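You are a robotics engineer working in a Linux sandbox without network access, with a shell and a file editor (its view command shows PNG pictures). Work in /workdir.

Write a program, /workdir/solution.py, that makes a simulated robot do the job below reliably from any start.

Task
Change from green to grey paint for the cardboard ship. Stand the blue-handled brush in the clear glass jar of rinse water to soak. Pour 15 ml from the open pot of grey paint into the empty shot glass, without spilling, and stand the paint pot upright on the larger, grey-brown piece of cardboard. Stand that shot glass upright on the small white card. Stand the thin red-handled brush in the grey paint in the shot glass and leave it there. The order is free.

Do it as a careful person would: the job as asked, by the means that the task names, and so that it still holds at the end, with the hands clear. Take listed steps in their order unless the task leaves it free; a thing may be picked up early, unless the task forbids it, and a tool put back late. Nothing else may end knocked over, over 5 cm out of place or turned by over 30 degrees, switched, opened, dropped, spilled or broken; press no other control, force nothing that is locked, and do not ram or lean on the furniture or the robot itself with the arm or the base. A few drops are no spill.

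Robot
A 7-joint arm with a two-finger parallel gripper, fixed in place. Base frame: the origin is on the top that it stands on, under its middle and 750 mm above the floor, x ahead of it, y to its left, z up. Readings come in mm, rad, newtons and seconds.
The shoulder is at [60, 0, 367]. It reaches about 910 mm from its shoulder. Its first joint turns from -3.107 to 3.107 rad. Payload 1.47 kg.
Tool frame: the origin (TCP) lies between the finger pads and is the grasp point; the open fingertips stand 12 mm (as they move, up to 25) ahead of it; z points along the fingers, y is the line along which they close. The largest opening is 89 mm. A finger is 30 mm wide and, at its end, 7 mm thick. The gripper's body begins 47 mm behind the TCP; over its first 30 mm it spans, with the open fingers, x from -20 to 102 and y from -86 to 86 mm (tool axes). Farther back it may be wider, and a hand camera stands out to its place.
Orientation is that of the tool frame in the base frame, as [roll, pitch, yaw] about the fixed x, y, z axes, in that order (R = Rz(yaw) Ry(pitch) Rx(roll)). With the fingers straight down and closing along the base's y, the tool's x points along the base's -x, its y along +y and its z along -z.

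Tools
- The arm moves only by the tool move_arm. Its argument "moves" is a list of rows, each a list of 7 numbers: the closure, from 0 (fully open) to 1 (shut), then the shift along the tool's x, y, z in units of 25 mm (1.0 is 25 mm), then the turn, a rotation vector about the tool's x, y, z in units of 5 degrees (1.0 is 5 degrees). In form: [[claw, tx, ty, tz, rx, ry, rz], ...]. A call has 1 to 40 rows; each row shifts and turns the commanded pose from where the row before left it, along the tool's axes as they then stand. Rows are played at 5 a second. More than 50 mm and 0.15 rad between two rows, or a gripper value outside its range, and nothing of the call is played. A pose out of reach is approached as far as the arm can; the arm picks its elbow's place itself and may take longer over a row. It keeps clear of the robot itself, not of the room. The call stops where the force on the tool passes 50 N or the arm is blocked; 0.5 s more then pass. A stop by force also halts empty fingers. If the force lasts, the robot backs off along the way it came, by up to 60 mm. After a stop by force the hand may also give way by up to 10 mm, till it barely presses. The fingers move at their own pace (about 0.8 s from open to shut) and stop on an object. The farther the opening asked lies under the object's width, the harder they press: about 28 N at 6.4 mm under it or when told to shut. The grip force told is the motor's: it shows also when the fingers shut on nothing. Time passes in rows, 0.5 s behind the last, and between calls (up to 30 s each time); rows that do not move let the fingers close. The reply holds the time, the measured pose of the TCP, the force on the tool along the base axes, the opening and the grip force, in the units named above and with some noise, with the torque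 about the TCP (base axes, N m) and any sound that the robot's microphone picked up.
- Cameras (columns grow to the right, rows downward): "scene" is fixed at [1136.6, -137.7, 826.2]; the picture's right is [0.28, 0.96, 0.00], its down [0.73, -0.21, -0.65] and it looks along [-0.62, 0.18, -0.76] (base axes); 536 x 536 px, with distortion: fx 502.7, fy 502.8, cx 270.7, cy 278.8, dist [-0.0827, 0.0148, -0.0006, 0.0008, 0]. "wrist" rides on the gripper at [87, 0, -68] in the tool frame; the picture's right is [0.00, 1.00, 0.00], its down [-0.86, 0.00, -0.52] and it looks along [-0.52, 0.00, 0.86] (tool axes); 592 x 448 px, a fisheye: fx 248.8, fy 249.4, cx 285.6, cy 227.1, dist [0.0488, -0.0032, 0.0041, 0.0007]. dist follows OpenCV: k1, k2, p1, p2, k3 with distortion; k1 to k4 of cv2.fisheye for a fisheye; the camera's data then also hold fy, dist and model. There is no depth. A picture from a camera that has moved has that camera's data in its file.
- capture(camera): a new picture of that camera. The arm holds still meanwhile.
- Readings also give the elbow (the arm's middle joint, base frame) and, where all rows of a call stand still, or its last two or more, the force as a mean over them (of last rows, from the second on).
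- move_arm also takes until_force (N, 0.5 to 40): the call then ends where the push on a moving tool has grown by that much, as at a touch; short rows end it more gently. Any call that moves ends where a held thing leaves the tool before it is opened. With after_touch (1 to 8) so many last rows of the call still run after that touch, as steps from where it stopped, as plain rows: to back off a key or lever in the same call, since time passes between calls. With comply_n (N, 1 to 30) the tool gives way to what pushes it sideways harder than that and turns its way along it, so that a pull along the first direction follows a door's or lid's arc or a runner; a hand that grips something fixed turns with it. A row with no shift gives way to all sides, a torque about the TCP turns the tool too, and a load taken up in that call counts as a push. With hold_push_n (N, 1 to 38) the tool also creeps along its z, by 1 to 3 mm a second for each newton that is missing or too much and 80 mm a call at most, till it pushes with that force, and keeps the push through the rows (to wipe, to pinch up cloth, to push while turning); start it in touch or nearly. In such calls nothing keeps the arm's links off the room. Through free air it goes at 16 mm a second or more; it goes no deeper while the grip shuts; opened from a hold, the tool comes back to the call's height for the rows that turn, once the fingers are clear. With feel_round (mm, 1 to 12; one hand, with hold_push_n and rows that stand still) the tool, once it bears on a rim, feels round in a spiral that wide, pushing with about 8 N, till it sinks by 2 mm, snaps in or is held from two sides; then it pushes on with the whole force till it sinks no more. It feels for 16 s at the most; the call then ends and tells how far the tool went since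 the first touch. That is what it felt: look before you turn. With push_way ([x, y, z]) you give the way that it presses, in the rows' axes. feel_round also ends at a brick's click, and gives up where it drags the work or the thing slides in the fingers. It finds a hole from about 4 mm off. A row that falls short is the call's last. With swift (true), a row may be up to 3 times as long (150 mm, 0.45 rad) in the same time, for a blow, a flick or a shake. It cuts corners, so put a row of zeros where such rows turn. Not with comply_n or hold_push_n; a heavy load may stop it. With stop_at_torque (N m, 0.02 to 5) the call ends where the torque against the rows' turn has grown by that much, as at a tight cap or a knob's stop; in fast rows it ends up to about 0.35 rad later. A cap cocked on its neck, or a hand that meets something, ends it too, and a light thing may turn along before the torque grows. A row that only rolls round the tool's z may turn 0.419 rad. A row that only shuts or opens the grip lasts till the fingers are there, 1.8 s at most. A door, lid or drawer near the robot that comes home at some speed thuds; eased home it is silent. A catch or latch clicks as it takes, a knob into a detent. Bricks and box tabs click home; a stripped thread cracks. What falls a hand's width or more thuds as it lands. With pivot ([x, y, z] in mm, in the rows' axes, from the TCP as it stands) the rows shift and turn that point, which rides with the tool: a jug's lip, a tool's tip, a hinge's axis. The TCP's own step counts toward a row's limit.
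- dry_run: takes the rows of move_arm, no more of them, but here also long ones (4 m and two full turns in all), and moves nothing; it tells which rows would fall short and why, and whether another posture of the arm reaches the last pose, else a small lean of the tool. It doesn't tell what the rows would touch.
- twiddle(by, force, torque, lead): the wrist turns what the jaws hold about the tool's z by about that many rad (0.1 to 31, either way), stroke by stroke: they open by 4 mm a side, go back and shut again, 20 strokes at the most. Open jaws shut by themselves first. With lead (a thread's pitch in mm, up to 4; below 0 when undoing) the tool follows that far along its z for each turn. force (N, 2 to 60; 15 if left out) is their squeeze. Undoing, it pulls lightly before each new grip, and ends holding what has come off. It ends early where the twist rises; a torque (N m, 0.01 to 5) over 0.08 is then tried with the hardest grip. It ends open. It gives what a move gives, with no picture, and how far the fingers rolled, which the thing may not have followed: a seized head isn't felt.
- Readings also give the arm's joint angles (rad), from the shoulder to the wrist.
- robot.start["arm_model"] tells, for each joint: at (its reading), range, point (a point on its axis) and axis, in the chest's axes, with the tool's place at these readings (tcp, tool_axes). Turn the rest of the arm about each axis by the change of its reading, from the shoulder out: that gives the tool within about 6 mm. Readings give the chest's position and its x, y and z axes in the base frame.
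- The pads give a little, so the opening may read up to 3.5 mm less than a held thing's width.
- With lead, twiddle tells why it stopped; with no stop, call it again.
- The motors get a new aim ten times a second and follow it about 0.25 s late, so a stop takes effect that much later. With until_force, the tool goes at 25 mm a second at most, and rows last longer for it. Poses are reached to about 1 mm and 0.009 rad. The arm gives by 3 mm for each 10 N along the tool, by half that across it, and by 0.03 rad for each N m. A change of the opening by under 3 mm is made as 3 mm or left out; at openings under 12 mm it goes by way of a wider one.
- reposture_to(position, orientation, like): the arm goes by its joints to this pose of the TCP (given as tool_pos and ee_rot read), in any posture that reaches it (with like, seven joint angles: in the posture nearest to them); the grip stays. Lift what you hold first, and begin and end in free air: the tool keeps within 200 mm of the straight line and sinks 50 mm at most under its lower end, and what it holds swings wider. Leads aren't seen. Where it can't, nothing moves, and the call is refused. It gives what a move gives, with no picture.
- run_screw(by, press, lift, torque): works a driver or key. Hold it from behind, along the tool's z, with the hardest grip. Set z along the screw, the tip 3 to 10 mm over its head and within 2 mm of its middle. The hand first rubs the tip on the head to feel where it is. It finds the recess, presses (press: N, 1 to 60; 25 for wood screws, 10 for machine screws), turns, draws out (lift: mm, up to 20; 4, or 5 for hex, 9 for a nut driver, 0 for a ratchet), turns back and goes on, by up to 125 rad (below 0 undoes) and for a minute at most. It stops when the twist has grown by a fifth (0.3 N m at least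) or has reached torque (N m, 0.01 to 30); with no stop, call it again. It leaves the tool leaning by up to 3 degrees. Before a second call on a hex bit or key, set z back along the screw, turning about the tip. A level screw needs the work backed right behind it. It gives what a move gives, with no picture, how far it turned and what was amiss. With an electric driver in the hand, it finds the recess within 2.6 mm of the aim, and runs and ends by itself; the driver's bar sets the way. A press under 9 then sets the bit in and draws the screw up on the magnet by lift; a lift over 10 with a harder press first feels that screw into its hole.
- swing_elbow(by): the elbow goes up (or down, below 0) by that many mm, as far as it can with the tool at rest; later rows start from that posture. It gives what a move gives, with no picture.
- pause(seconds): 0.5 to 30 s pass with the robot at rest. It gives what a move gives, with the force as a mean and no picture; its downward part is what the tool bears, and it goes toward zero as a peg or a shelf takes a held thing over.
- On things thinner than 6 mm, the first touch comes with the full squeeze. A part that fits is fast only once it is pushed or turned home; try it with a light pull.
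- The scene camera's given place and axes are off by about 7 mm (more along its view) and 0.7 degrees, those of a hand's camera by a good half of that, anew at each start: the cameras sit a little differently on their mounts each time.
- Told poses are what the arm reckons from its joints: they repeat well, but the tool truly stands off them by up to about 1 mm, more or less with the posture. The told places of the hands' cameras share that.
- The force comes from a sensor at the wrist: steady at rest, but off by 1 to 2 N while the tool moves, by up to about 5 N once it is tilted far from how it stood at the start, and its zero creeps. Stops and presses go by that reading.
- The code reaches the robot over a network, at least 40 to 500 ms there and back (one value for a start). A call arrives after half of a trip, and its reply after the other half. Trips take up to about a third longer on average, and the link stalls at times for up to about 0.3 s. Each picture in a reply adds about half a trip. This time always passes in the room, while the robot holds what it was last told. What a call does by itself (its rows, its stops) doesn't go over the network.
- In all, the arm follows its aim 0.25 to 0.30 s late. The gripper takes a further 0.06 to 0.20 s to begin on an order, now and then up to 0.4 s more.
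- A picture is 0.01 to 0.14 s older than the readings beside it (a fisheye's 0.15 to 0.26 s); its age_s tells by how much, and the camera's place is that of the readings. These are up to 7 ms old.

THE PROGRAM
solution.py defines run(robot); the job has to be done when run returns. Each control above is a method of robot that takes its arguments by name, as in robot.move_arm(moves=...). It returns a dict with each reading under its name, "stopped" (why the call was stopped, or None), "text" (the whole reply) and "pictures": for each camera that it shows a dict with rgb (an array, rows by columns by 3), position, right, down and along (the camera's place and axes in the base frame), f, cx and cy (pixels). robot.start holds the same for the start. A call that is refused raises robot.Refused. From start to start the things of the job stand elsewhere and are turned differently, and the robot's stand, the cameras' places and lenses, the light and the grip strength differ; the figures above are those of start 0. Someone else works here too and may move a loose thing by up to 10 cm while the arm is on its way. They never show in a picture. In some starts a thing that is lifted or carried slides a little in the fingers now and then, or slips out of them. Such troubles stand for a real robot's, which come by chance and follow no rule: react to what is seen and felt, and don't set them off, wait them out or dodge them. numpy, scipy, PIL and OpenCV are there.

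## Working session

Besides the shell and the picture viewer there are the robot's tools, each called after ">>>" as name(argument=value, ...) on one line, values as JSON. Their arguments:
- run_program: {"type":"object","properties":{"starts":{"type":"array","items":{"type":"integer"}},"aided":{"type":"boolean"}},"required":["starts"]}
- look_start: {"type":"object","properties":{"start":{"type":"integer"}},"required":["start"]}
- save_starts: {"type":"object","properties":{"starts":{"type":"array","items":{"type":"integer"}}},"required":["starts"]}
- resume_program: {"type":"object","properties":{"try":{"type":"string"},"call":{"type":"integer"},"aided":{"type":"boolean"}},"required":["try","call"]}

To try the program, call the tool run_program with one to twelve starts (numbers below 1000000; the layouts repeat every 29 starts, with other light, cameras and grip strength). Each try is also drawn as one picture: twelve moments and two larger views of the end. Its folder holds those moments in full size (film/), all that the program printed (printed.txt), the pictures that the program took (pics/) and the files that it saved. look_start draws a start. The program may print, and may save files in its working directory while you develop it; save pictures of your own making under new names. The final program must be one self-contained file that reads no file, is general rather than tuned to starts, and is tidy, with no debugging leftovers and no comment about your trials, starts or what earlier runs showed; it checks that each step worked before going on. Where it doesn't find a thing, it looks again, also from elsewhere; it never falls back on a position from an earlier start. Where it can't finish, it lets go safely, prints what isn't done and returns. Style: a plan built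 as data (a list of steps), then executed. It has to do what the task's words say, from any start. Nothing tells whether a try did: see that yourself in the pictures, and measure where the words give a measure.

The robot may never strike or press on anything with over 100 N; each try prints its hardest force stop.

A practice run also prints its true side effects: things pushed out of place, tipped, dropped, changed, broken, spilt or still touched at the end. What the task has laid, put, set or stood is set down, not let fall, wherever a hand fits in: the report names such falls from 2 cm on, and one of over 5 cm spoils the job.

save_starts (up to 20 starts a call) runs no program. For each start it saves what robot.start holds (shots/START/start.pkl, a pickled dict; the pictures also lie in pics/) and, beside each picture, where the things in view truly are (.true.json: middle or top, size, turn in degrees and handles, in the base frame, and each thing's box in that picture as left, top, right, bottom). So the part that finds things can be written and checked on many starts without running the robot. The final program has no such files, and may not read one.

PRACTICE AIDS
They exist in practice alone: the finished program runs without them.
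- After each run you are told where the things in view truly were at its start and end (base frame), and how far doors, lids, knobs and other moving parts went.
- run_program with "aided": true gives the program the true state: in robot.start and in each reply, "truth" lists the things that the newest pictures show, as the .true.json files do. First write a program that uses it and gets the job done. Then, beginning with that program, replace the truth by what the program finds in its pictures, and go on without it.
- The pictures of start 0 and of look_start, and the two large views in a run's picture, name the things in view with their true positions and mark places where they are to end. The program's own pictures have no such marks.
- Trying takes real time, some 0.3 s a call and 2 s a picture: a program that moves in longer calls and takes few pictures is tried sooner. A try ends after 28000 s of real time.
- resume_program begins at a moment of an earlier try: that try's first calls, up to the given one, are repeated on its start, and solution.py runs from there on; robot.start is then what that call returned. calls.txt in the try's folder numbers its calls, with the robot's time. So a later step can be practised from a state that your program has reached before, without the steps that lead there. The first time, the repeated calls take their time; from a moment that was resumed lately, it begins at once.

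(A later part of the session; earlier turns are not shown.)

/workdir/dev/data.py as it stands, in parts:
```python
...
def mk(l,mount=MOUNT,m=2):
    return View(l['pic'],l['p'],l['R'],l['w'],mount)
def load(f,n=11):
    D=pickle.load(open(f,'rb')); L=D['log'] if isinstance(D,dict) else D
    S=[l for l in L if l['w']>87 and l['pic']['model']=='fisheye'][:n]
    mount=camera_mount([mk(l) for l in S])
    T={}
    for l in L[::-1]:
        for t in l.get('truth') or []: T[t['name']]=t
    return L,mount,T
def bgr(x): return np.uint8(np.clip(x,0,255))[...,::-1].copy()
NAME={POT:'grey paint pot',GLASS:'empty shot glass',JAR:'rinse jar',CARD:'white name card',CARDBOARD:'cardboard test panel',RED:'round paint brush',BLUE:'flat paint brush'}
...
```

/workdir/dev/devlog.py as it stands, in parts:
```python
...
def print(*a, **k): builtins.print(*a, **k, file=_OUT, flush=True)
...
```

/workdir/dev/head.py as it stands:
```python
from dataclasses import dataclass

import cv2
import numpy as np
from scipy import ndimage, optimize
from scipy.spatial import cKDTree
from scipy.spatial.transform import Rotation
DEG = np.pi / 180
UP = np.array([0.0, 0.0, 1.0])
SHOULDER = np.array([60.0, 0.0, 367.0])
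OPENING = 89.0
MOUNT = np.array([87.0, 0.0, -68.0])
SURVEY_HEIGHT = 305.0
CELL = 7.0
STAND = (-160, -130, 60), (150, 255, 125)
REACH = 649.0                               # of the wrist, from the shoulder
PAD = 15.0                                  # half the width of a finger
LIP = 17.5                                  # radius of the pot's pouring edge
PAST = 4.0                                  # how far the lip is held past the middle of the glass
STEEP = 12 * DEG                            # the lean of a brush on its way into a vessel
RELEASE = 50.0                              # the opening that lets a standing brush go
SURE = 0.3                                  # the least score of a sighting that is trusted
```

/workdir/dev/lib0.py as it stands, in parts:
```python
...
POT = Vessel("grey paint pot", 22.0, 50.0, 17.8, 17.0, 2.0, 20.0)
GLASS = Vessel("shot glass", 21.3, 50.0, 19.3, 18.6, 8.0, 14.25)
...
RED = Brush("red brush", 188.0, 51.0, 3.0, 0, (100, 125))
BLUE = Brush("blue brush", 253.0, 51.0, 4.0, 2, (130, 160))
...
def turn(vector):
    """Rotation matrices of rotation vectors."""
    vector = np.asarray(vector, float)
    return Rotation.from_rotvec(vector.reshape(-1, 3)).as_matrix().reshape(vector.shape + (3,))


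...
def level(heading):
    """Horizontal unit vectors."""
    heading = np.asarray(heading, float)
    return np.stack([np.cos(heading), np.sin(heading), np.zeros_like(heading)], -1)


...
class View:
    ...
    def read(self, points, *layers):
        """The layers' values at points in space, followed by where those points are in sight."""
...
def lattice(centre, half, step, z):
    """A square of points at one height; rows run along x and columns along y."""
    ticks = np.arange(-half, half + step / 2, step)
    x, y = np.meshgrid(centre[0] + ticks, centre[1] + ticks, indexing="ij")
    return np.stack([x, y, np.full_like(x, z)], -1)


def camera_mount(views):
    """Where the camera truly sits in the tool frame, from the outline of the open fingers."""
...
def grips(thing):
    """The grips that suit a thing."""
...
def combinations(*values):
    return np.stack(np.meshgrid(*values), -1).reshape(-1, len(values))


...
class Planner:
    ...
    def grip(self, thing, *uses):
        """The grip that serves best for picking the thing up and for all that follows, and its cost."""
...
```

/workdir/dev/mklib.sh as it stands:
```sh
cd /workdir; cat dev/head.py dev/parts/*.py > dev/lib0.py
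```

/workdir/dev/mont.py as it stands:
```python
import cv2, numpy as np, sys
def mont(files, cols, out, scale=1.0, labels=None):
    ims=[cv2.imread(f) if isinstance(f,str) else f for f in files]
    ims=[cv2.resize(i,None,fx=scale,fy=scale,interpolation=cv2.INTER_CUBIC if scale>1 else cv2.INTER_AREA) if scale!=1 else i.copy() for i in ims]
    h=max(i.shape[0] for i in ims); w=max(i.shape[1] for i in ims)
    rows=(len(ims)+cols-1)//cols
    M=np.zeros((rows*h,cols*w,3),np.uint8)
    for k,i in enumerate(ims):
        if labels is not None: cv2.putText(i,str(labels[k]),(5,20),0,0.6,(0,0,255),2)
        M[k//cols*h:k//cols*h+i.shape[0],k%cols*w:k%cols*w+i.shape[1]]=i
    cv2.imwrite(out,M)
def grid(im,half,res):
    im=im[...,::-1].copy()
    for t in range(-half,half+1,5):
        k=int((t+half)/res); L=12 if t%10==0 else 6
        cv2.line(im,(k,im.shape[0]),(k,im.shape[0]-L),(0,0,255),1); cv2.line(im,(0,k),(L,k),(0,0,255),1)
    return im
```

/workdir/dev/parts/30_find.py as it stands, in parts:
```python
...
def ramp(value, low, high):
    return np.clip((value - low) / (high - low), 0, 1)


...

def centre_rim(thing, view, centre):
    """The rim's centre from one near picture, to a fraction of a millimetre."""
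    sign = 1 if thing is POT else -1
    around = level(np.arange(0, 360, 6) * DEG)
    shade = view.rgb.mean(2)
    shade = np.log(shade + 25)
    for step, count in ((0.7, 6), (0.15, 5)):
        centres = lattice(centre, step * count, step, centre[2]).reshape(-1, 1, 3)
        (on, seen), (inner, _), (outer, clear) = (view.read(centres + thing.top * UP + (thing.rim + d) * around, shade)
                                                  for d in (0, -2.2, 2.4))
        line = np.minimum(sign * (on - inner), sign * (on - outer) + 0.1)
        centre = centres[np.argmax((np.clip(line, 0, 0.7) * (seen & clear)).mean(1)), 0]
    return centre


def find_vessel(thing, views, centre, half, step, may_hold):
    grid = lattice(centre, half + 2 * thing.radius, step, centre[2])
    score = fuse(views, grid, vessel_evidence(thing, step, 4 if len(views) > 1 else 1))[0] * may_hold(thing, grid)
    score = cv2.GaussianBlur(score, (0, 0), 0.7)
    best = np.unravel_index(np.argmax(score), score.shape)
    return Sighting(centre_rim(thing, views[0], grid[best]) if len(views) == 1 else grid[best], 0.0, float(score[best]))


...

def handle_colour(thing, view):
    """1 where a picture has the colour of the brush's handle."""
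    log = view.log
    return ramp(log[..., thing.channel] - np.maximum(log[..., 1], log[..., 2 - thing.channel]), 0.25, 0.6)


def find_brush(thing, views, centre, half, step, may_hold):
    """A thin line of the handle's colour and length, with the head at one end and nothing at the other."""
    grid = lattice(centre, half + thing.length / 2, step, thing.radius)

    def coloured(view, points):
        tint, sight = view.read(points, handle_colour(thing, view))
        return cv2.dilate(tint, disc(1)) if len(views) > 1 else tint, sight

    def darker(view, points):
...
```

View /workdir/view/a.png

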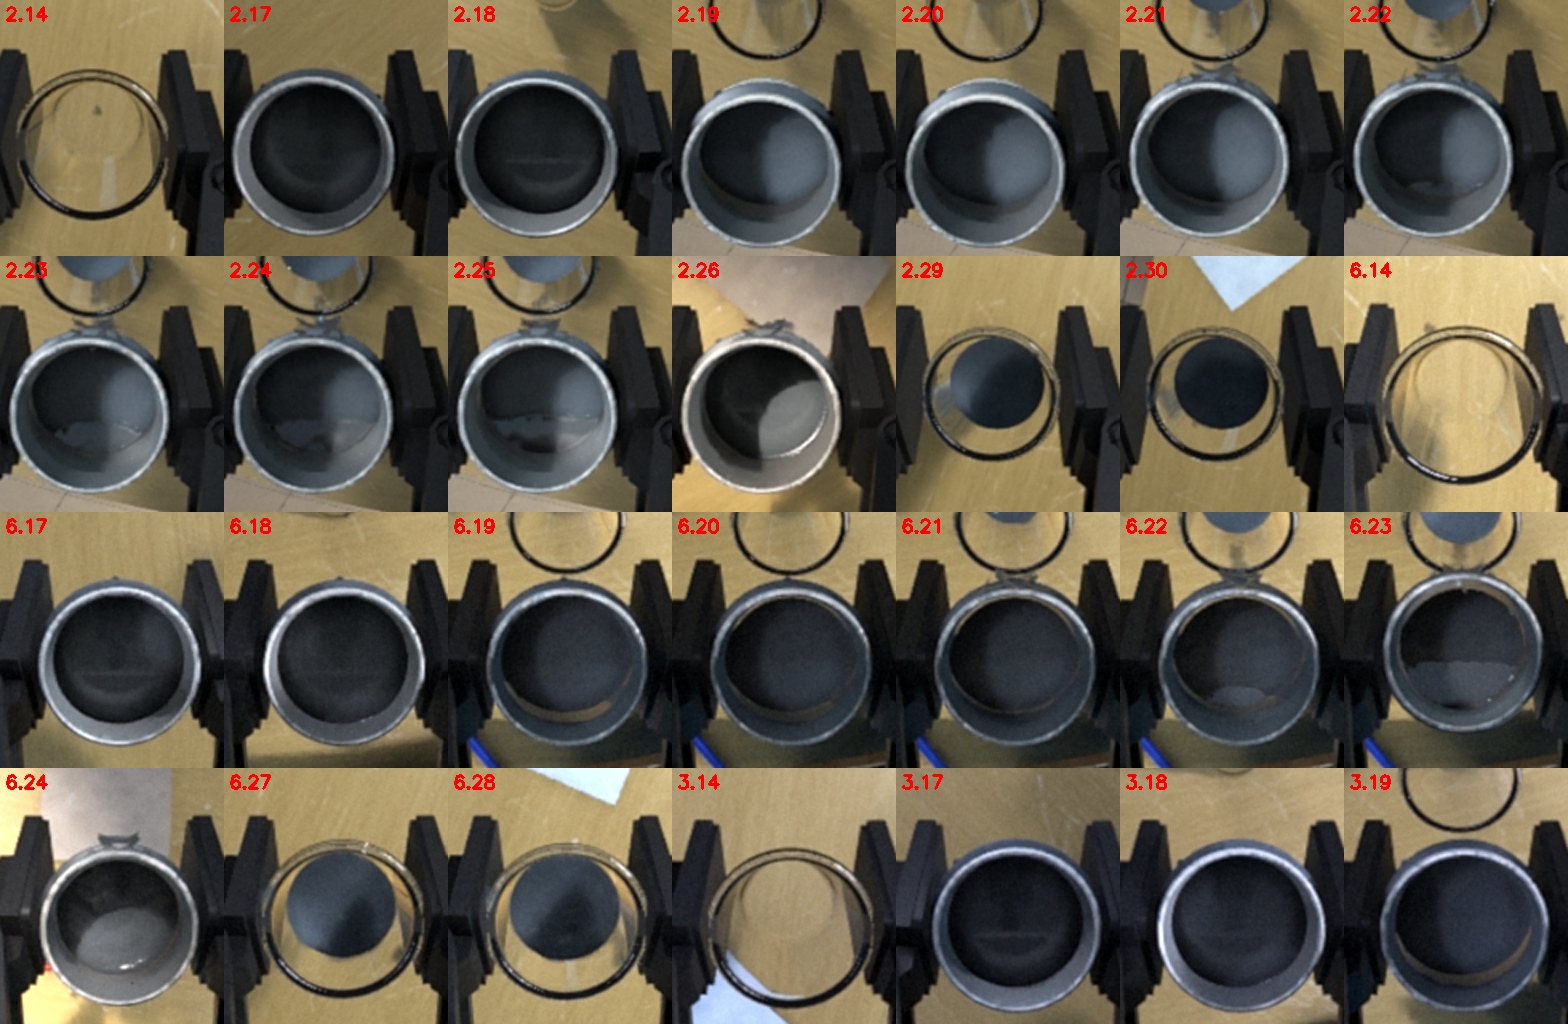

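```bash
cd /workdir/dev; cat > t_hand.py <<'E'
from data import *
ims=[];lab=[]
for s in (6,5,3,1):
    D=pickle.load(open(f'/workdir/runs/015_start{s}/log.pkl','rb')); L=D['log']
    for i,l in enumerate(L):
        if 3<l['w']<9 and s in (6,3):
            ims.append(bgr(l['pic']['rgb'][:400,186:386]*1.3)); lab.append(f'{s}.{i}')
print(len(ims)); mont(ims[:16],8,'/workdir/view/a.png',1.0,lab)
E
python t_hand.py
```

```text
15
```

View /workdir/view/a.png

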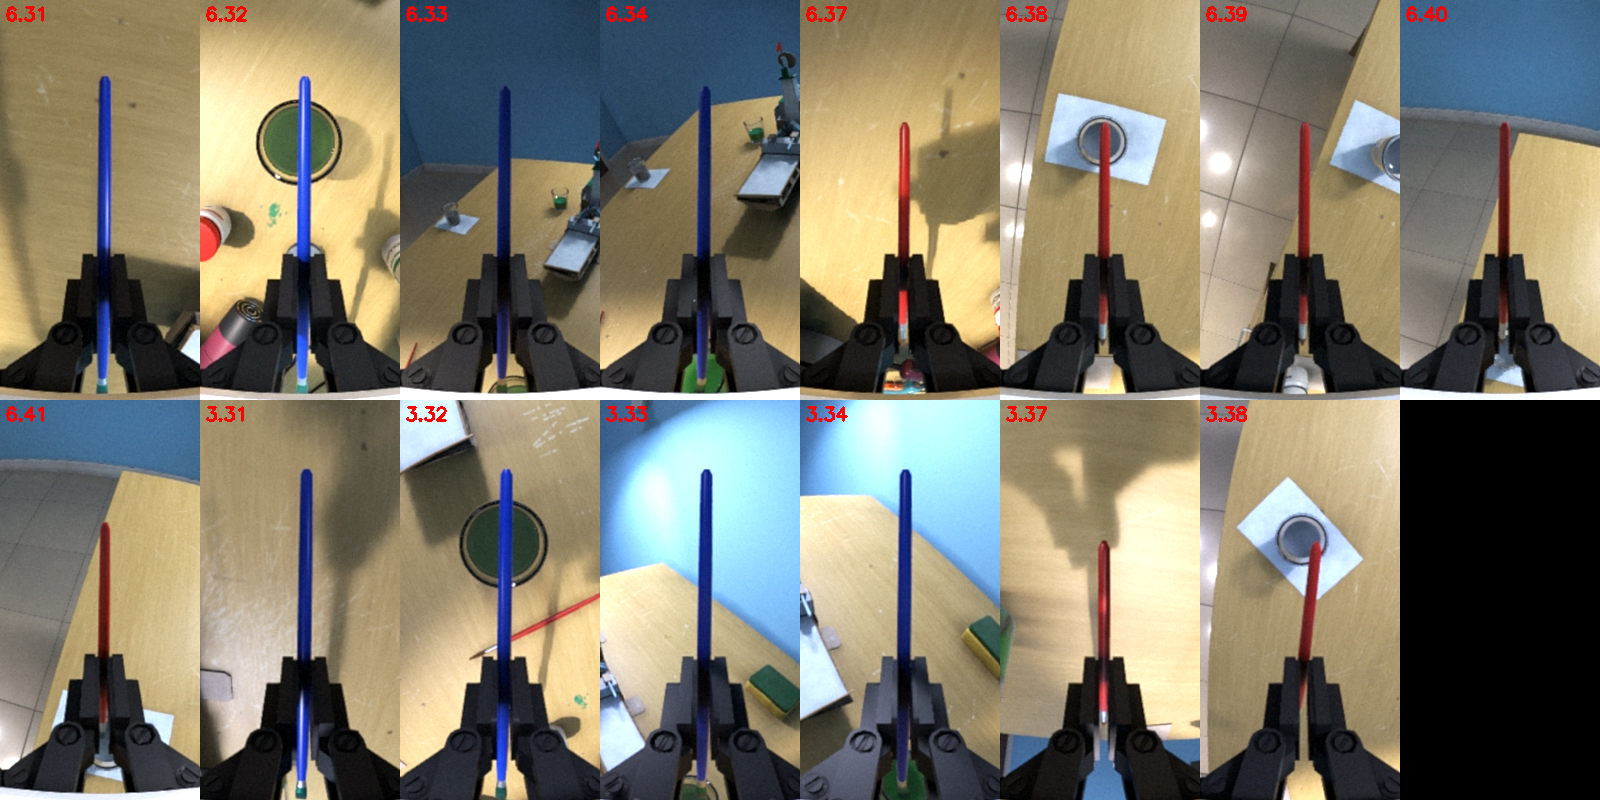

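```bash
cd /workdir/dev; cat > parts/62_seat.py <<'E'
# ---------------------------------------------------------------- how a thing sits in the hand

def seat_vessel(view, grip):
    """The grip with the vessel shifted to where the picture shows its rim."""
    thing, shade = grip.thing, np.log(view.rgb.mean(2) + 25)
    around = level(np.arange(0, 360, 6) * DEG) @ (view.frame @ grip.axes).T
    top, shift = grip.foot + thing.top * grip.axes[:, 2], np.zeros(3)
    for step, count in (((1.0, 0.7, 1.0), (26, 2, 26)), ((0.25, 0.25, 0.25), (5, 3, 5))):
        shifts = shift + combinations(*[s * np.arange(-n, n + 1) for s, n in zip(step, count)])
        score = rim_contrast(thing, view, shade, view.p + (top + shifts) @ view.frame.T, around)
        shift = shifts[np.argmax(score)]
    return replace(grip, foot=grip.foot + shift * (1, 0, 1)), score.max()


def seat_brush(view, grip):
    """The grip with the brush slid and turned to where the picture shows the two ends of its handle."""
    thing, axis = grip.thing, grip.axes[:, 2]
    pinch = -grip.foot[0] / axis[0]
    choices = combinations(np.arange(-12, 24.0), np.arange(-14, 15.0), np.arange(-8, 9.0), (-0.8, 0, 0.8))
    slide, swing, skew, aside = choices.T
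    turns = turn(np.c_[0 * swing, swing, skew] * DEG)
    feet = grip.foot + pinch * axis - (pinch + slide)[:, None] * (turns @ axis)

    def tint(along):
        points = (feet + aside[:, None] * (0, 1, 0))[:, None] + along[:, None] * (turns @ axis)[:, None]
        return view.read(view.p + points @ view.frame.T, colour)[0].mean(1)

    colour = cv2.blur(np.clip(handle_hue(thing, view), 0, 1), (3, 1))
    near = np.array([1.0, 3.0, 6.0])
    ends = tint(thing.head + near) - tint(thing.head - near) + tint(thing.length - near) - tint(thing.length + near)
    score = ends + tint(np.linspace(thing.head + 10, thing.length - 10, 8))
    k = np.argmax(score - 0.004 * np.abs(choices[:, :3]).sum(1))
    print('   brush', choices[k], end=' ')
    return replace(grip, foot=feet[k], axes=turns[k] @ grip.axes), score[k]


E
python - <<'E'
s=open('parts/30_find.py').read()
a=s.index("def centre_rim("); b=s.index("def find_vessel(")
s=s[:a]+'''def rim_contrast(thing, view, shade, centres, around):
    """How clearly a rim shows around each of the centres."""
    sign = 1 if thing is POT else -1
    (on, seen), (inner, _), (outer, clear) = (view.read(centres[:, None] + (thing.rim + d) * around, shade) for d in (0, -2.2, 2.4))
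    line = np.minimum(sign * (on - inner), sign * (on - outer) + 0.1)
    return (np.clip(line, 0, 0.7) * (seen & clear)).mean(1)


def centre_rim(thing, view, centre):
    """The rim's centre from one near picture, to a fraction of a millimetre."""
    shade, around = np.log(view.rgb.mean(2) + 25), level(np.arange(0, 360, 6) * DEG)
    for step, count in ((0.7, 6), (0.15, 5)):
        centres = lattice(centre, step * count, step, centre[2]).reshape(-1, 3)
        centre = centres[np.argmax(rim_contrast(thing, view, shade, centres + thing.top * UP, around))]
    return centre


'''+s[b:]
a=s.index("def handle_colour("); b=s.index("def find_brush(")
s=s[:a]+'''def handle_hue(thing, view):
    """How far the colour of the brush's handle stands out over the other two."""
    return view.log[..., thing.channel] - np.maximum(view.log[..., 1], view.log[..., 2 - thing.channel])


'''+s[b:]
s=s.replace("view.read(points, handle_colour(thing, view))","view.read(points, ramp(handle_hue(thing, view), 0.25, 0.6))")
open('parts/30_find.py','w').write(s)
s=open('head.py').read().replace("import dataclass","import dataclass, replace"); open('head.py','w').write(s)
E
sh mklib.sh
cat > t_seat.py <<'E'
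from data import *
for f in sorted(glob.glob(f'/workdir/runs/{sys.argv[1]}*/log.pkl')):
    D=pickle.load(open(f,'rb')); L=D['log']; mount=camera_mount([mk(l) for l in L[:13]]); print(f); g=None
    for i,l in enumerate(L):
        T={t['name']:t for t in l['truth']}
        c=[th for th in (POT,GLASS,RED,BLUE) if NAME[th] in T and np.linalg.norm(T[NAME[th]]['centre']-l['p'])<70 and (40<l['w']<46 if isinstance(th,Vessel) else 3<l['w']<9)]
        if not c: g=None; continue
        th=c[0]; t=T[NAME[th]]; mid=(t['centre']-l['p'])@l['R']; half=(th.top if isinstance(th,Vessel) else th.length)/2
        if g is None or g.thing is not th:
            g=min([x for x in grips(th) if x.axes[0,2]>0 or mid[0]>0 and x.axes[0,2]<0],key=lambda x:np.linalg.norm(x.foot+half*x.axes[:,2]-mid)+100*abs((l['R']@x.axes[:,2])[2]-isinstance(th,Vessel)))
        t0=time.time(); h,s=(seat_vessel if isinstance(th,Vessel) else seat_brush)(mk(l,mount),g)
        tilt=np.arccos((l['R']@h.axes[:,2])[2])/DEG
        print(i,th.name,'true',(mid-g.foot-half*g.axes[:,2]).round(1),'fit',(h.foot+half*h.axes[:,2]-g.foot-half*g.axes[:,2]).round(1),round(s,2),'tilt',t['tilt'],round(tilt if isinstance(th,Vessel) else abs(90-tilt)),round(time.time()-t0,1))
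E
python t_seat.py 015_start[236] | cut -c1-130
```

```text
/workdir/runs/015_start2/log.pkl
14 shot glass true [-1.1  0.2 -1. ] fit [-7.5  0.  -2. ] 0.32 tilt 1 14 0.6
17 grey paint pot true [-0.8 -0.4 -0.3] fit [-0.5  0.   0. ] 0.25 tilt 0 0 0.5
18 grey paint pot true [-2.   1.  -0.1] fit [-0.8  0.  -0.2] 0.25 tilt 0 0 0.5
19 grey paint pot true [-3.5 -0.3 -1.5] fit [-4.5  0.  -1.5] 0.2 tilt 31 35 0.6
20 grey paint pot true [-5.  -0.4 -1.8] fit [-4.2  0.  -1.5] 0.2 tilt 31 35 0.5
21 grey paint pot true [-3.5 -0.1 -0.1] fit [-2.5  0.   0.2] 0.25 tilt 34 35 0.6
22 grey paint pot true [-2.7 -0.2  0.1] fit [-2.2  0.   0.2] 0.26 tilt 34 35 0.8
23 grey paint pot true [-3.6  0.5 -0.1] fit [-2.5  0.   0.2] 0.24 tilt 34 35 0.8
24 grey paint pot true [-2.7 -0.3 -0.3] fit [-2.2  0.   0.2] 0.24 tilt 34 35 0.5
25 grey paint pot true [-3.2 -0.5  0.1] fit [-2.2  0.   0.5] 0.25 tilt 34 35 0.5
26 grey paint pot true [-2.7 -0.1  0.3] fit [-2.2  0.   0.2] 0.24 tilt 1 0 0.5
29 shot glass true [-10.8   1.8   2.9] fit [-16.5   0.    1.8] 0.3 tilt 6 14 0.9
30 shot glass true [-10.4   2.    3.6] fit [-16.8   0.    2. ] 0.31 tilt 6 14 0.5
/workdir/runs/015_start3/log.pkl
14 shot glass true [-2.1  1.  -0.6] fit [-3.8  0.   1.8] 0.3 tilt 0 0 0.7
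17 grey paint pot true [-0.6  0.2 -0.4] fit [-0.2  0.   0.5] 0.24 tilt 0 0 0.5
18 grey paint pot true [-0.7  0.2 -1.4] fit [-8.   0.   8.8] 0.2 tilt 0 0 0.5
19 grey paint pot true [-1.   0.1 -0.8] fit [-13.   0.  15.] 0.27 tilt 35 35 0.5
20 grey paint pot true [-1.6  0.  -1.3] fit [-1.5  0.   0.8] 0.27 tilt 35 35 0.9
21 grey paint pot true [-1.1  0.7 -1.7] fit [-1.  0.  1.] 0.24 tilt 36 35 0.5
22 grey paint pot true [-1.2  0.5 -1.9] fit [-1.2  0.   1.5] 0.23 tilt 36 35 0.6
23 grey paint pot true [-1.7  0.3 -1. ] fit [-0.8  0.   1. ] 0.23 tilt 37 35 0.6
24 grey paint pot true [-1.4  0.  -0.7] fit [-13.5   0.   15.5] 0.22 tilt 2 0 0.6
27 shot glass true [-0.4  0.8  0.5] fit [-16.8   0.    8.5] 0.25 tilt 0 0 0.6
28 shot glass true [-0.6  1.   0.3] fit [-13.5   0.    7.2] 0.25 tilt 0 0 0.6
   brush [ 0.  -1.   0.   0.8] 31 blue brush true [-1.4 -0.7  1.4] fit [ 0.   0.  -0.6] 2.32 tilt 1 1 0.6
   brush [0. 0. 0. 0.] 32 blue brush true [-0.6  0.1  1.8] fit [0. 0. 0.] 2.57 tilt 9 10 0.4
   brush [ 0.   0.   1.  -0.8] 33 blue brush true [-1.4  0.3  1.8] fit [ 0.  -0.6  0. ] 2.02 tilt 82 79 0.4
   brush [ 1.   0.   0.  -0.8] 34 blue brush true [-1.1  0.4  2.4] fit [-1.  0.  0.] 1.87 tilt 74 65 0.4
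   brush [ 0.   0.   0.  -0.8] 37 red brush true [-1.6  0.1  1.2] fit [0. 0. 0.] 1.97 tilt 0 0 0.4
   brush [-1.  1.  2.  0.] 38 red brush true [-1.5 -0.7  1.7] fit [ 1.  -0.5 -0.1] 1.89 tilt 33 33 0.5
/workdir/runs/015_start6/log.pkl
14 shot glass true [0.3 0.2 0.2] fit [-3.3  0.   1. ] 0.33 tilt 0 8 0.8
17 grey paint pot true [-1.2  0.  -0.3] fit [-0.5  0.   0.5] 0.22 tilt 0 0 1.7
18 grey paint pot true [-1.  -0.4 -1.1] fit [-9.2  0.  10.2] 0.2 tilt 0 0 0.6
19 grey paint pot true [-1.7 -0.5 -0.7] fit [-1.8  0.   1. ] 0.27 tilt 35 35 0.6
20 grey paint pot true [-1.4  0.3 -1. ] fit [-1.8  0.   1. ] 0.28 tilt 35 35 1.0
21 grey paint pot true [-1.8 -0.2 -0.7] fit [-1.8  0.   1. ] 0.28 tilt 35 35 0.7
22 grey paint pot true [-1.  -0.2 -1.2] fit [-1.8  0.   1. ] 0.26 tilt 35 35 0.6
23 grey paint pot true [-1.4 -0.1  0.4] fit [0.5 0.  3.8] 0.16 tilt 40 35 1.4
24 grey paint pot true [-4.5 -0.6 -0.2] fit [-3.2  0.   1. ] 0.2 tilt 1 0 0.6
27 shot glass true [ 0.6 -0.1 -0.1] fit [-2.   0.   0.5] 0.23 tilt 0 8 0.5
28 shot glass true [ 0.4 -0.2  0.3] fit [-11.   0.   4.] 0.23 tilt 1 8 0.8
   brush [ 1. -1.  0.  0.] 31 blue brush true [-2.7 -0.2  0.7] fit [-1.   0.  -0.6] 2.39 tilt 1 1 0.5
   brush [1.  0.  0.  0.8] 32 blue brush true [-3.4  0.   1. ] fit [-1.  0.  0.] 2.15 tilt 10 10 0.4
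   brush [4. 1. 0. 0.] 33 blue brush true [-6.3 -0.1  1.7] fit [-4.   0.   0.7] 1.79 tilt 84 79 0.5
   brush [ 5.   1.   0.  -0.8] 34 blue brush true [-6.  -0.3  1.5] fit [-5.   0.   0.7] 1.77 tilt 78 66 0.5
   brush [-1.  0.  0.  0.] 37 red brush true [-0.8  0.6  0.7] fit [ 1.   0.  -0.2] 2.37 tilt 0 0 0.5
   brush [-2.  1.  0.  0.] 38 red brush true [-1.2 -0.8  0.8] fit [ 2.   0.  -0.2] 2.25 tilt 22 23 0.5
   brush [-1.  0.  0.  0.] 39 red brush true [-1.6  1.1  1.8] fit [ 1.   0.  -0.2] 2.23 tilt 22 22 0.5
   brush [-1.  0.  0.  0.] 40 red brush true [-1.4  0.6  2.1] fit [ 1.   0.  -0.2] 1.96 tilt 78 78 0.5
   brush [-2.  1.  0.  0.] 41 red brush true [-1.1 -0.   0.7] fit [ 2.   0.  -0.2] 2.2 tilt 68 69 0.5
```

```bash
cd /workdir/dev; cat > t_unroll.py <<'E'
from data import *
ims=[];lab=[]
for s,idx in ((2,(14,17,19,29)),(3,(14,18,19,27)),(6,(14,18,27,28)),(0,(14,27)),(5,(14,27))):
    D=pickle.load(open(f'/workdir/runs/015_start{s}/log.pkl','rb')); L=D['log']; mount=camera_mount([mk(l) for l in L[:13]])
    for i in idx:
        l=L[i]; T={t['name']:t for t in l['truth']}; th=min((POT,GLASS),key=lambda th:np.linalg.norm(T.get(NAME[th],{'centre':np.zeros(3)})['centre']-l['p']))
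        v=mk(l,mount); ax=UP if T[NAME[th]]['tilt']<10 else l['R']@grips(POT)[1].axes[:,2]
        top=T[NAME[th]]['centre']+25*ax; e2=l['R'][:,1]; e1=np.cross(e2,ax); a=np.arange(0,360,2)*DEG
        around=np.cos(a)[:,None]*e1+np.sin(a)[:,None]*e2
        im=v.read(top+np.arange(14,24,0.1)[:,None,None]*around,v.rgb)[0]
        im=cv2.resize(bgr(im*1.4),None,fx=2,fy=2)
        for r in range(14,24): cv2.line(im,(0,(r-14)*20),(6 if r%5 else 14,(r-14)*20),(0,0,255))
        ims.append(im); lab.append(f'    {s}.{i}')
mont(ims,4,'/workdir/view/a.png',1,lab)
E
python t_unroll.py
```

```text
(no output)
```

View /workdir/view/a.png

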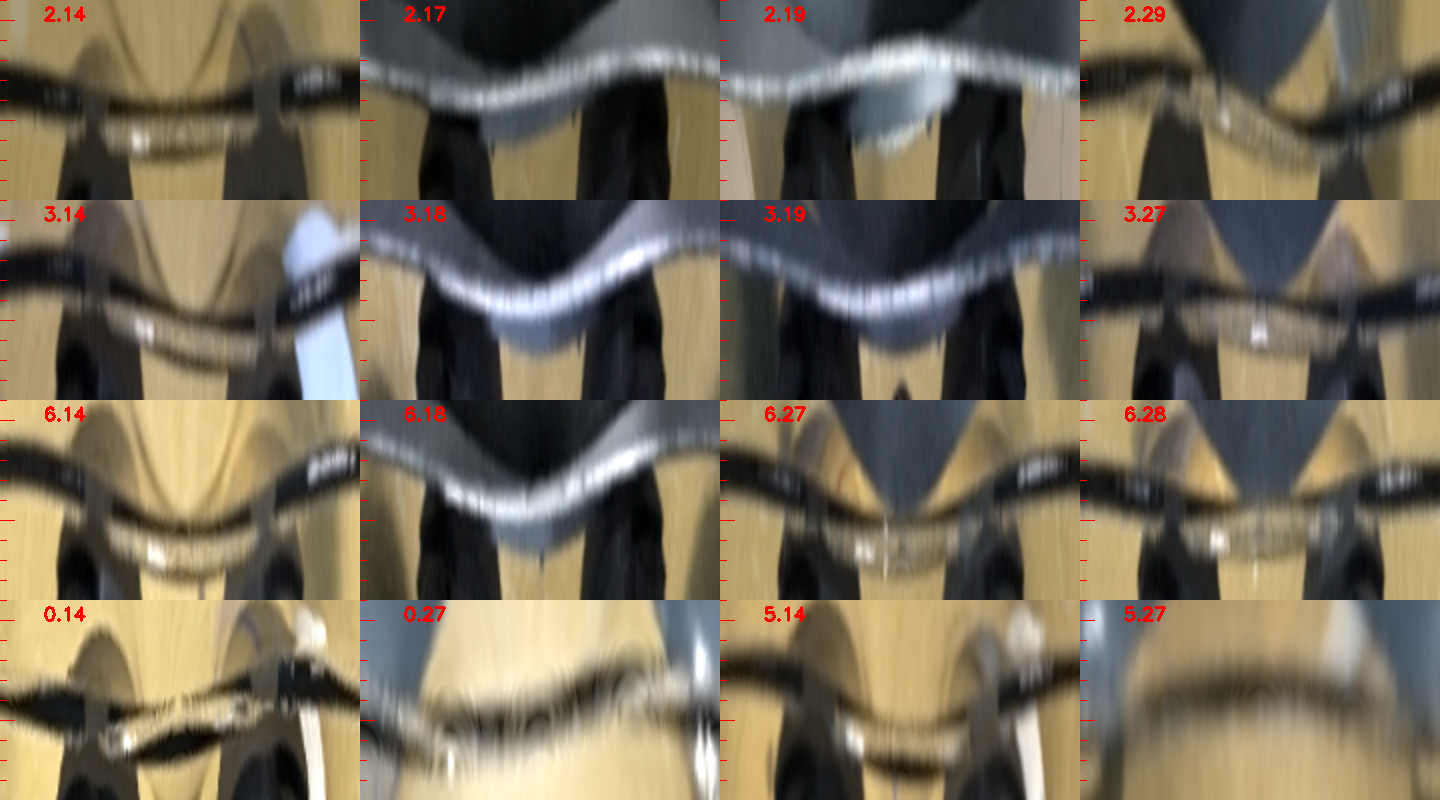

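```bash
cd /workdir/dev; python - <<'E'
s=open('parts/62_seat.py').read()
a=s.index("def seat_vessel("); b=s.index("def seat_brush(")
s=s[:a]+'''def seat_vessel(view, grip):
    """The grip with the vessel shifted to where the picture shows its rim."""
    thing = grip.thing
    shade = np.log(cv2.GaussianBlur(view.rgb.mean(2), (0, 0), 0.8) + 25) * (1 if thing is POT else -1)
    radii = np.array([16.5, 17.9, 19.3] if thing is POT else [17.2, 18.9, 19.8, 20.6, 22.4])
    rings = radii[:, None, None] * level(np.arange(0, 360, 8) * DEG) @ grip.axes.T
    top, shift = grip.foot + thing.top * grip.axes[:, 2], np.zeros(3)
    for step, count in (((0.9, 0.8, 0.9), (26, 1, 26)), ((0.3, 0.3, 0.3), (4, 2, 4))):
        shifts = shift + combinations(*[s * np.arange(-n, n + 1) for s, n in zip(step, count)])
        values = view.read(view.p + (top + shifts[:, None, None] + rings) @ view.frame.T, shade)[0]
        line = values[:, 1:-1].max(1)
        score = np.clip(np.minimum(line - values[:, 0], line - values[:, -1]), 0, 0.4).mean(1)
        shift = shifts[np.argmax(score - 0.001 * np.linalg.norm(shifts, axis=1))]
    return replace(grip, foot=grip.foot + shift * (1, 0, 1)), score.max()


'''+s[b:]
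open('parts/62_seat.py','w').write(s)
s=open('t_seat.py').read()
s=s.replace("100*abs((l['R']@x.axes[:,2])[2]-isinstance(th,Vessel))","300*np.hypot(*(l['R']@x.axes[:,2])[:2]) if isinstance(th,Vessel) else np.linalg.norm(x.foot+half*x.axes[:,2]-mid)+100*abs((l['R']@x.axes[:,2])[2])")
s=s.replace("for th in (POT,GLASS,RED,BLUE)","for th in ((POT,GLASS) if len(sys.argv)>2 else (POT,GLASS,RED,BLUE))")
open('t_seat.py','w').write(s)
E
sh mklib.sh; python t_seat.py 015_start[02356] v | cut -c1-130
```

```text
/workdir/runs/015_start0/log.pkl
14 shot glass true [ 1.  -0.5 -0.4] fit [-0.6  0.   2.1] 0.29 tilt 0 0 1.2
17 grey paint pot true [-0.2 -0.6  0.2] fit [0.3 0.  1.5] 0.33 tilt 0 0 0.2
18 grey paint pot true [-0.7 -0.1  0.8] fit [0.  0.  1.8] 0.36 tilt 0 0 0.2
19 grey paint pot true [ 0.5 -1.   1.3] fit [0.6 0.  1.5] 0.37 tilt 35 35 0.2
20 grey paint pot true [0.2 0.2 0.9] fit [0.9 0.  1.2] 0.37 tilt 35 35 0.3
21 grey paint pot true [ 0.3 -0.5  1. ] fit [0.6 0.  1.2] 0.37 tilt 35 35 0.2
22 grey paint pot true [0.4 0.1 1.1] fit [0.6 0.  1.2] 0.38 tilt 35 35 0.2
23 grey paint pot true [ 0.8  0.3 -0.2] fit [0.3 0.  1.5] 0.36 tilt 35 35 0.2
24 grey paint pot true [1.1 0.1 0.4] fit [0.6 0.  1.5] 0.34 tilt 35 35 0.2
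25 grey paint pot true [0.7 0.8 0.7] fit [0.3 0.  1.5] 0.26 tilt 0 0 0.2
28 shot glass true [0.4 0.3 0.5] fit [-6.6  0.   5.4] 0.37 tilt 0 0 0.7
29 shot glass true [-1.3 -1.1  0.5] fit [-6.   0.   5.7] 0.36 tilt 1 0 0.7
/workdir/runs/015_start2/log.pkl
14 shot glass true [-3.9  0.2  4.2] fit [-11.1   0.   10.2] 0.34 tilt 1 0 0.4
17 grey paint pot true [-0.8 -0.4 -0.3] fit [-0.9  0.   0.3] 0.3 tilt 0 0 0.2
18 grey paint pot true [-2.   1.  -0.1] fit [-1.2  0.   0.3] 0.31 tilt 0 0 0.2
19 grey paint pot true [-3.5 -0.3 -1.5] fit [-5.1  0.  -1.2] 0.27 tilt 31 35 0.2
20 grey paint pot true [-5.  -0.4 -1.8] fit [-4.5  0.  -1.2] 0.27 tilt 31 35 0.2
21 grey paint pot true [-3.5 -0.1 -0.1] fit [-2.4  0.   0.3] 0.3 tilt 34 35 0.3
22 grey paint pot true [-2.7 -0.2  0.1] fit [-2.7  0.   0.6] 0.31 tilt 34 35 0.2
23 grey paint pot true [-3.6  0.5 -0.1] fit [-2.4  0.   0.3] 0.3 tilt 34 35 0.2
24 grey paint pot true [-2.7 -0.3 -0.3] fit [-3.   0.   0.6] 0.28 tilt 34 35 0.2
25 grey paint pot true [-3.2 -0.5  0.1] fit [-2.4  0.   0.6] 0.28 tilt 34 35 0.2
26 grey paint pot true [-2.7 -0.1  0.3] fit [-2.7  0.   0.6] 0.3 tilt 1 0 0.2
29 shot glass true [-14.5   1.8   6.3] fit [-22.5   0.   13.5] 0.25 tilt 6 0 0.7
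30 shot glass true [-14.2   2.    7. ] fit [-17.7   0.   10.8] 0.25 tilt 6 0 0.9
/workdir/runs/015_start3/log.pkl
14 shot glass true [-2.1  1.  -0.6] fit [-9.9  0.   6. ] 0.35 tilt 0 0 0.4
17 grey paint pot true [-0.6  0.2 -0.4] fit [-1.2  0.   1.2] 0.31 tilt 0 0 0.2
18 grey paint pot true [-0.7  0.2 -1.4] fit [-1.5  0.   1.2] 0.27 tilt 0 0 0.2
19 grey paint pot true [-1.   0.1 -0.8] fit [-0.9  0.   0.9] 0.33 tilt 35 35 0.2
20 grey paint pot true [-1.6  0.  -1.3] fit [-1.2  0.   0.6] 0.33 tilt 35 35 0.2
21 grey paint pot true [-1.1  0.7 -1.7] fit [-1.2  0.   1.2] 0.31 tilt 36 35 0.2
22 grey paint pot true [-1.2  0.5 -1.9] fit [-0.9  0.   1.2] 0.31 tilt 36 35 0.6
23 grey paint pot true [-1.7  0.3 -1. ] fit [-0.9  0.   1.2] 0.31 tilt 37 35 0.3
24 grey paint pot true [-1.4  0.  -0.7] fit [-2.1  0.   2.1] 0.23 tilt 2 0 0.2
27 shot glass true [-0.4  0.8  0.5] fit [-7.5  0.   5.1] 0.26 tilt 0 0 1.1
28 shot glass true [-0.6  1.   0.3] fit [-7.5  0.   5.7] 0.26 tilt 0 0 0.4
/workdir/runs/015_start5/log.pkl
14 shot glass true [ 0.5  0.4 -0.3] fit [-0.9  0.   3.9] 0.26 tilt 0 0 0.9
17 grey paint pot true [-0.1 -0.4  0.3] fit [0.  0.  2.1] 0.33 tilt 0 0 0.2
18 grey paint pot true [0.6 0.1 1.4] fit [-0.6  0.   2.1] 0.29 tilt 0 0 0.2
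19 grey paint pot true [ 0.2 -0.1 -0.1] fit [0.6 0.  1.5] 0.36 tilt 35 35 0.4
20 grey paint pot true [ 0.1 -0.7  0.1] fit [0.6 0.  1.5] 0.36 tilt 35 35 0.2
21 grey paint pot true [ 0.3  0.  -0.3] fit [0.3 0.  1.5] 0.36 tilt 35 35 0.2
22 grey paint pot true [ 0.5 -0.   0.6] fit [0.3 0.  1.5] 0.36 tilt 35 35 0.2
23 grey paint pot true [ 0.2 -0.8 -0.1] fit [0.6 0.  1.5] 0.34 tilt 35 35 0.2
24 grey paint pot true [-0.2  0.6 -0.2] fit [0.  0.  1.8] 0.35 tilt 35 35 0.2
25 grey paint pot true [ 0.3 -0.3  0.3] fit [-0.6  0.   2.7] 0.24 tilt 0 0 0.2
28 shot glass true [ 1.3 -0.1 -0.4] fit [-5.4  0.   5.7] 0.24 tilt 0 0 0.8
29 shot glass true [ 0.2 -1.8  1.3] fit [-6.3  0.   6. ] 0.23 tilt 0 0 0.4
/workdir/runs/015_start6/log.pkl
14 shot glass true [-1.3  0.2 -1.2] fit [-6.9  0.   4.5] 0.35 tilt 0 0 0.4
17 grey paint pot true [-1.2  0.  -0.3] fit [-1.2  0.   1.2] 0.32 tilt 0 0 0.2
18 grey paint pot true [-1.  -0.4 -1.1] fit [-1.8  0.   1.5] 0.26 tilt 0 0 0.2
19 grey paint pot true [-1.7 -0.5 -0.7] fit [-0.9  0.   0.6] 0.32 tilt 35 35 0.3
20 grey paint pot true [-1.4  0.3 -1. ] fit [-0.9  0.   0.6] 0.32 tilt 35 35 0.3
21 grey paint pot true [-1.8 -0.2 -0.7] fit [-1.2  0.   0.9] 0.32 tilt 35 35 0.2
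22 grey paint pot true [-1.  -0.2 -1.2] fit [-1.2  0.   0.9] 0.32 tilt 35 35 0.2
23 grey paint pot true [-1.4 -0.1  0.4] fit [0.  0.  4.2] 0.29 tilt 40 35 0.2
24 grey paint pot true [-4.5 -0.6 -0.2] fit [-3.3  0.   1.2] 0.3 tilt 1 0 0.3
27 shot glass true [-0.9 -0.1 -1.5] fit [-7.2  0.   4.5] 0.25 tilt 0 0 0.9
28 shot glass true [-1.2 -0.2 -1.1] fit [-8.4  0.   4.5] 0.22 tilt 1 0 0.5
```

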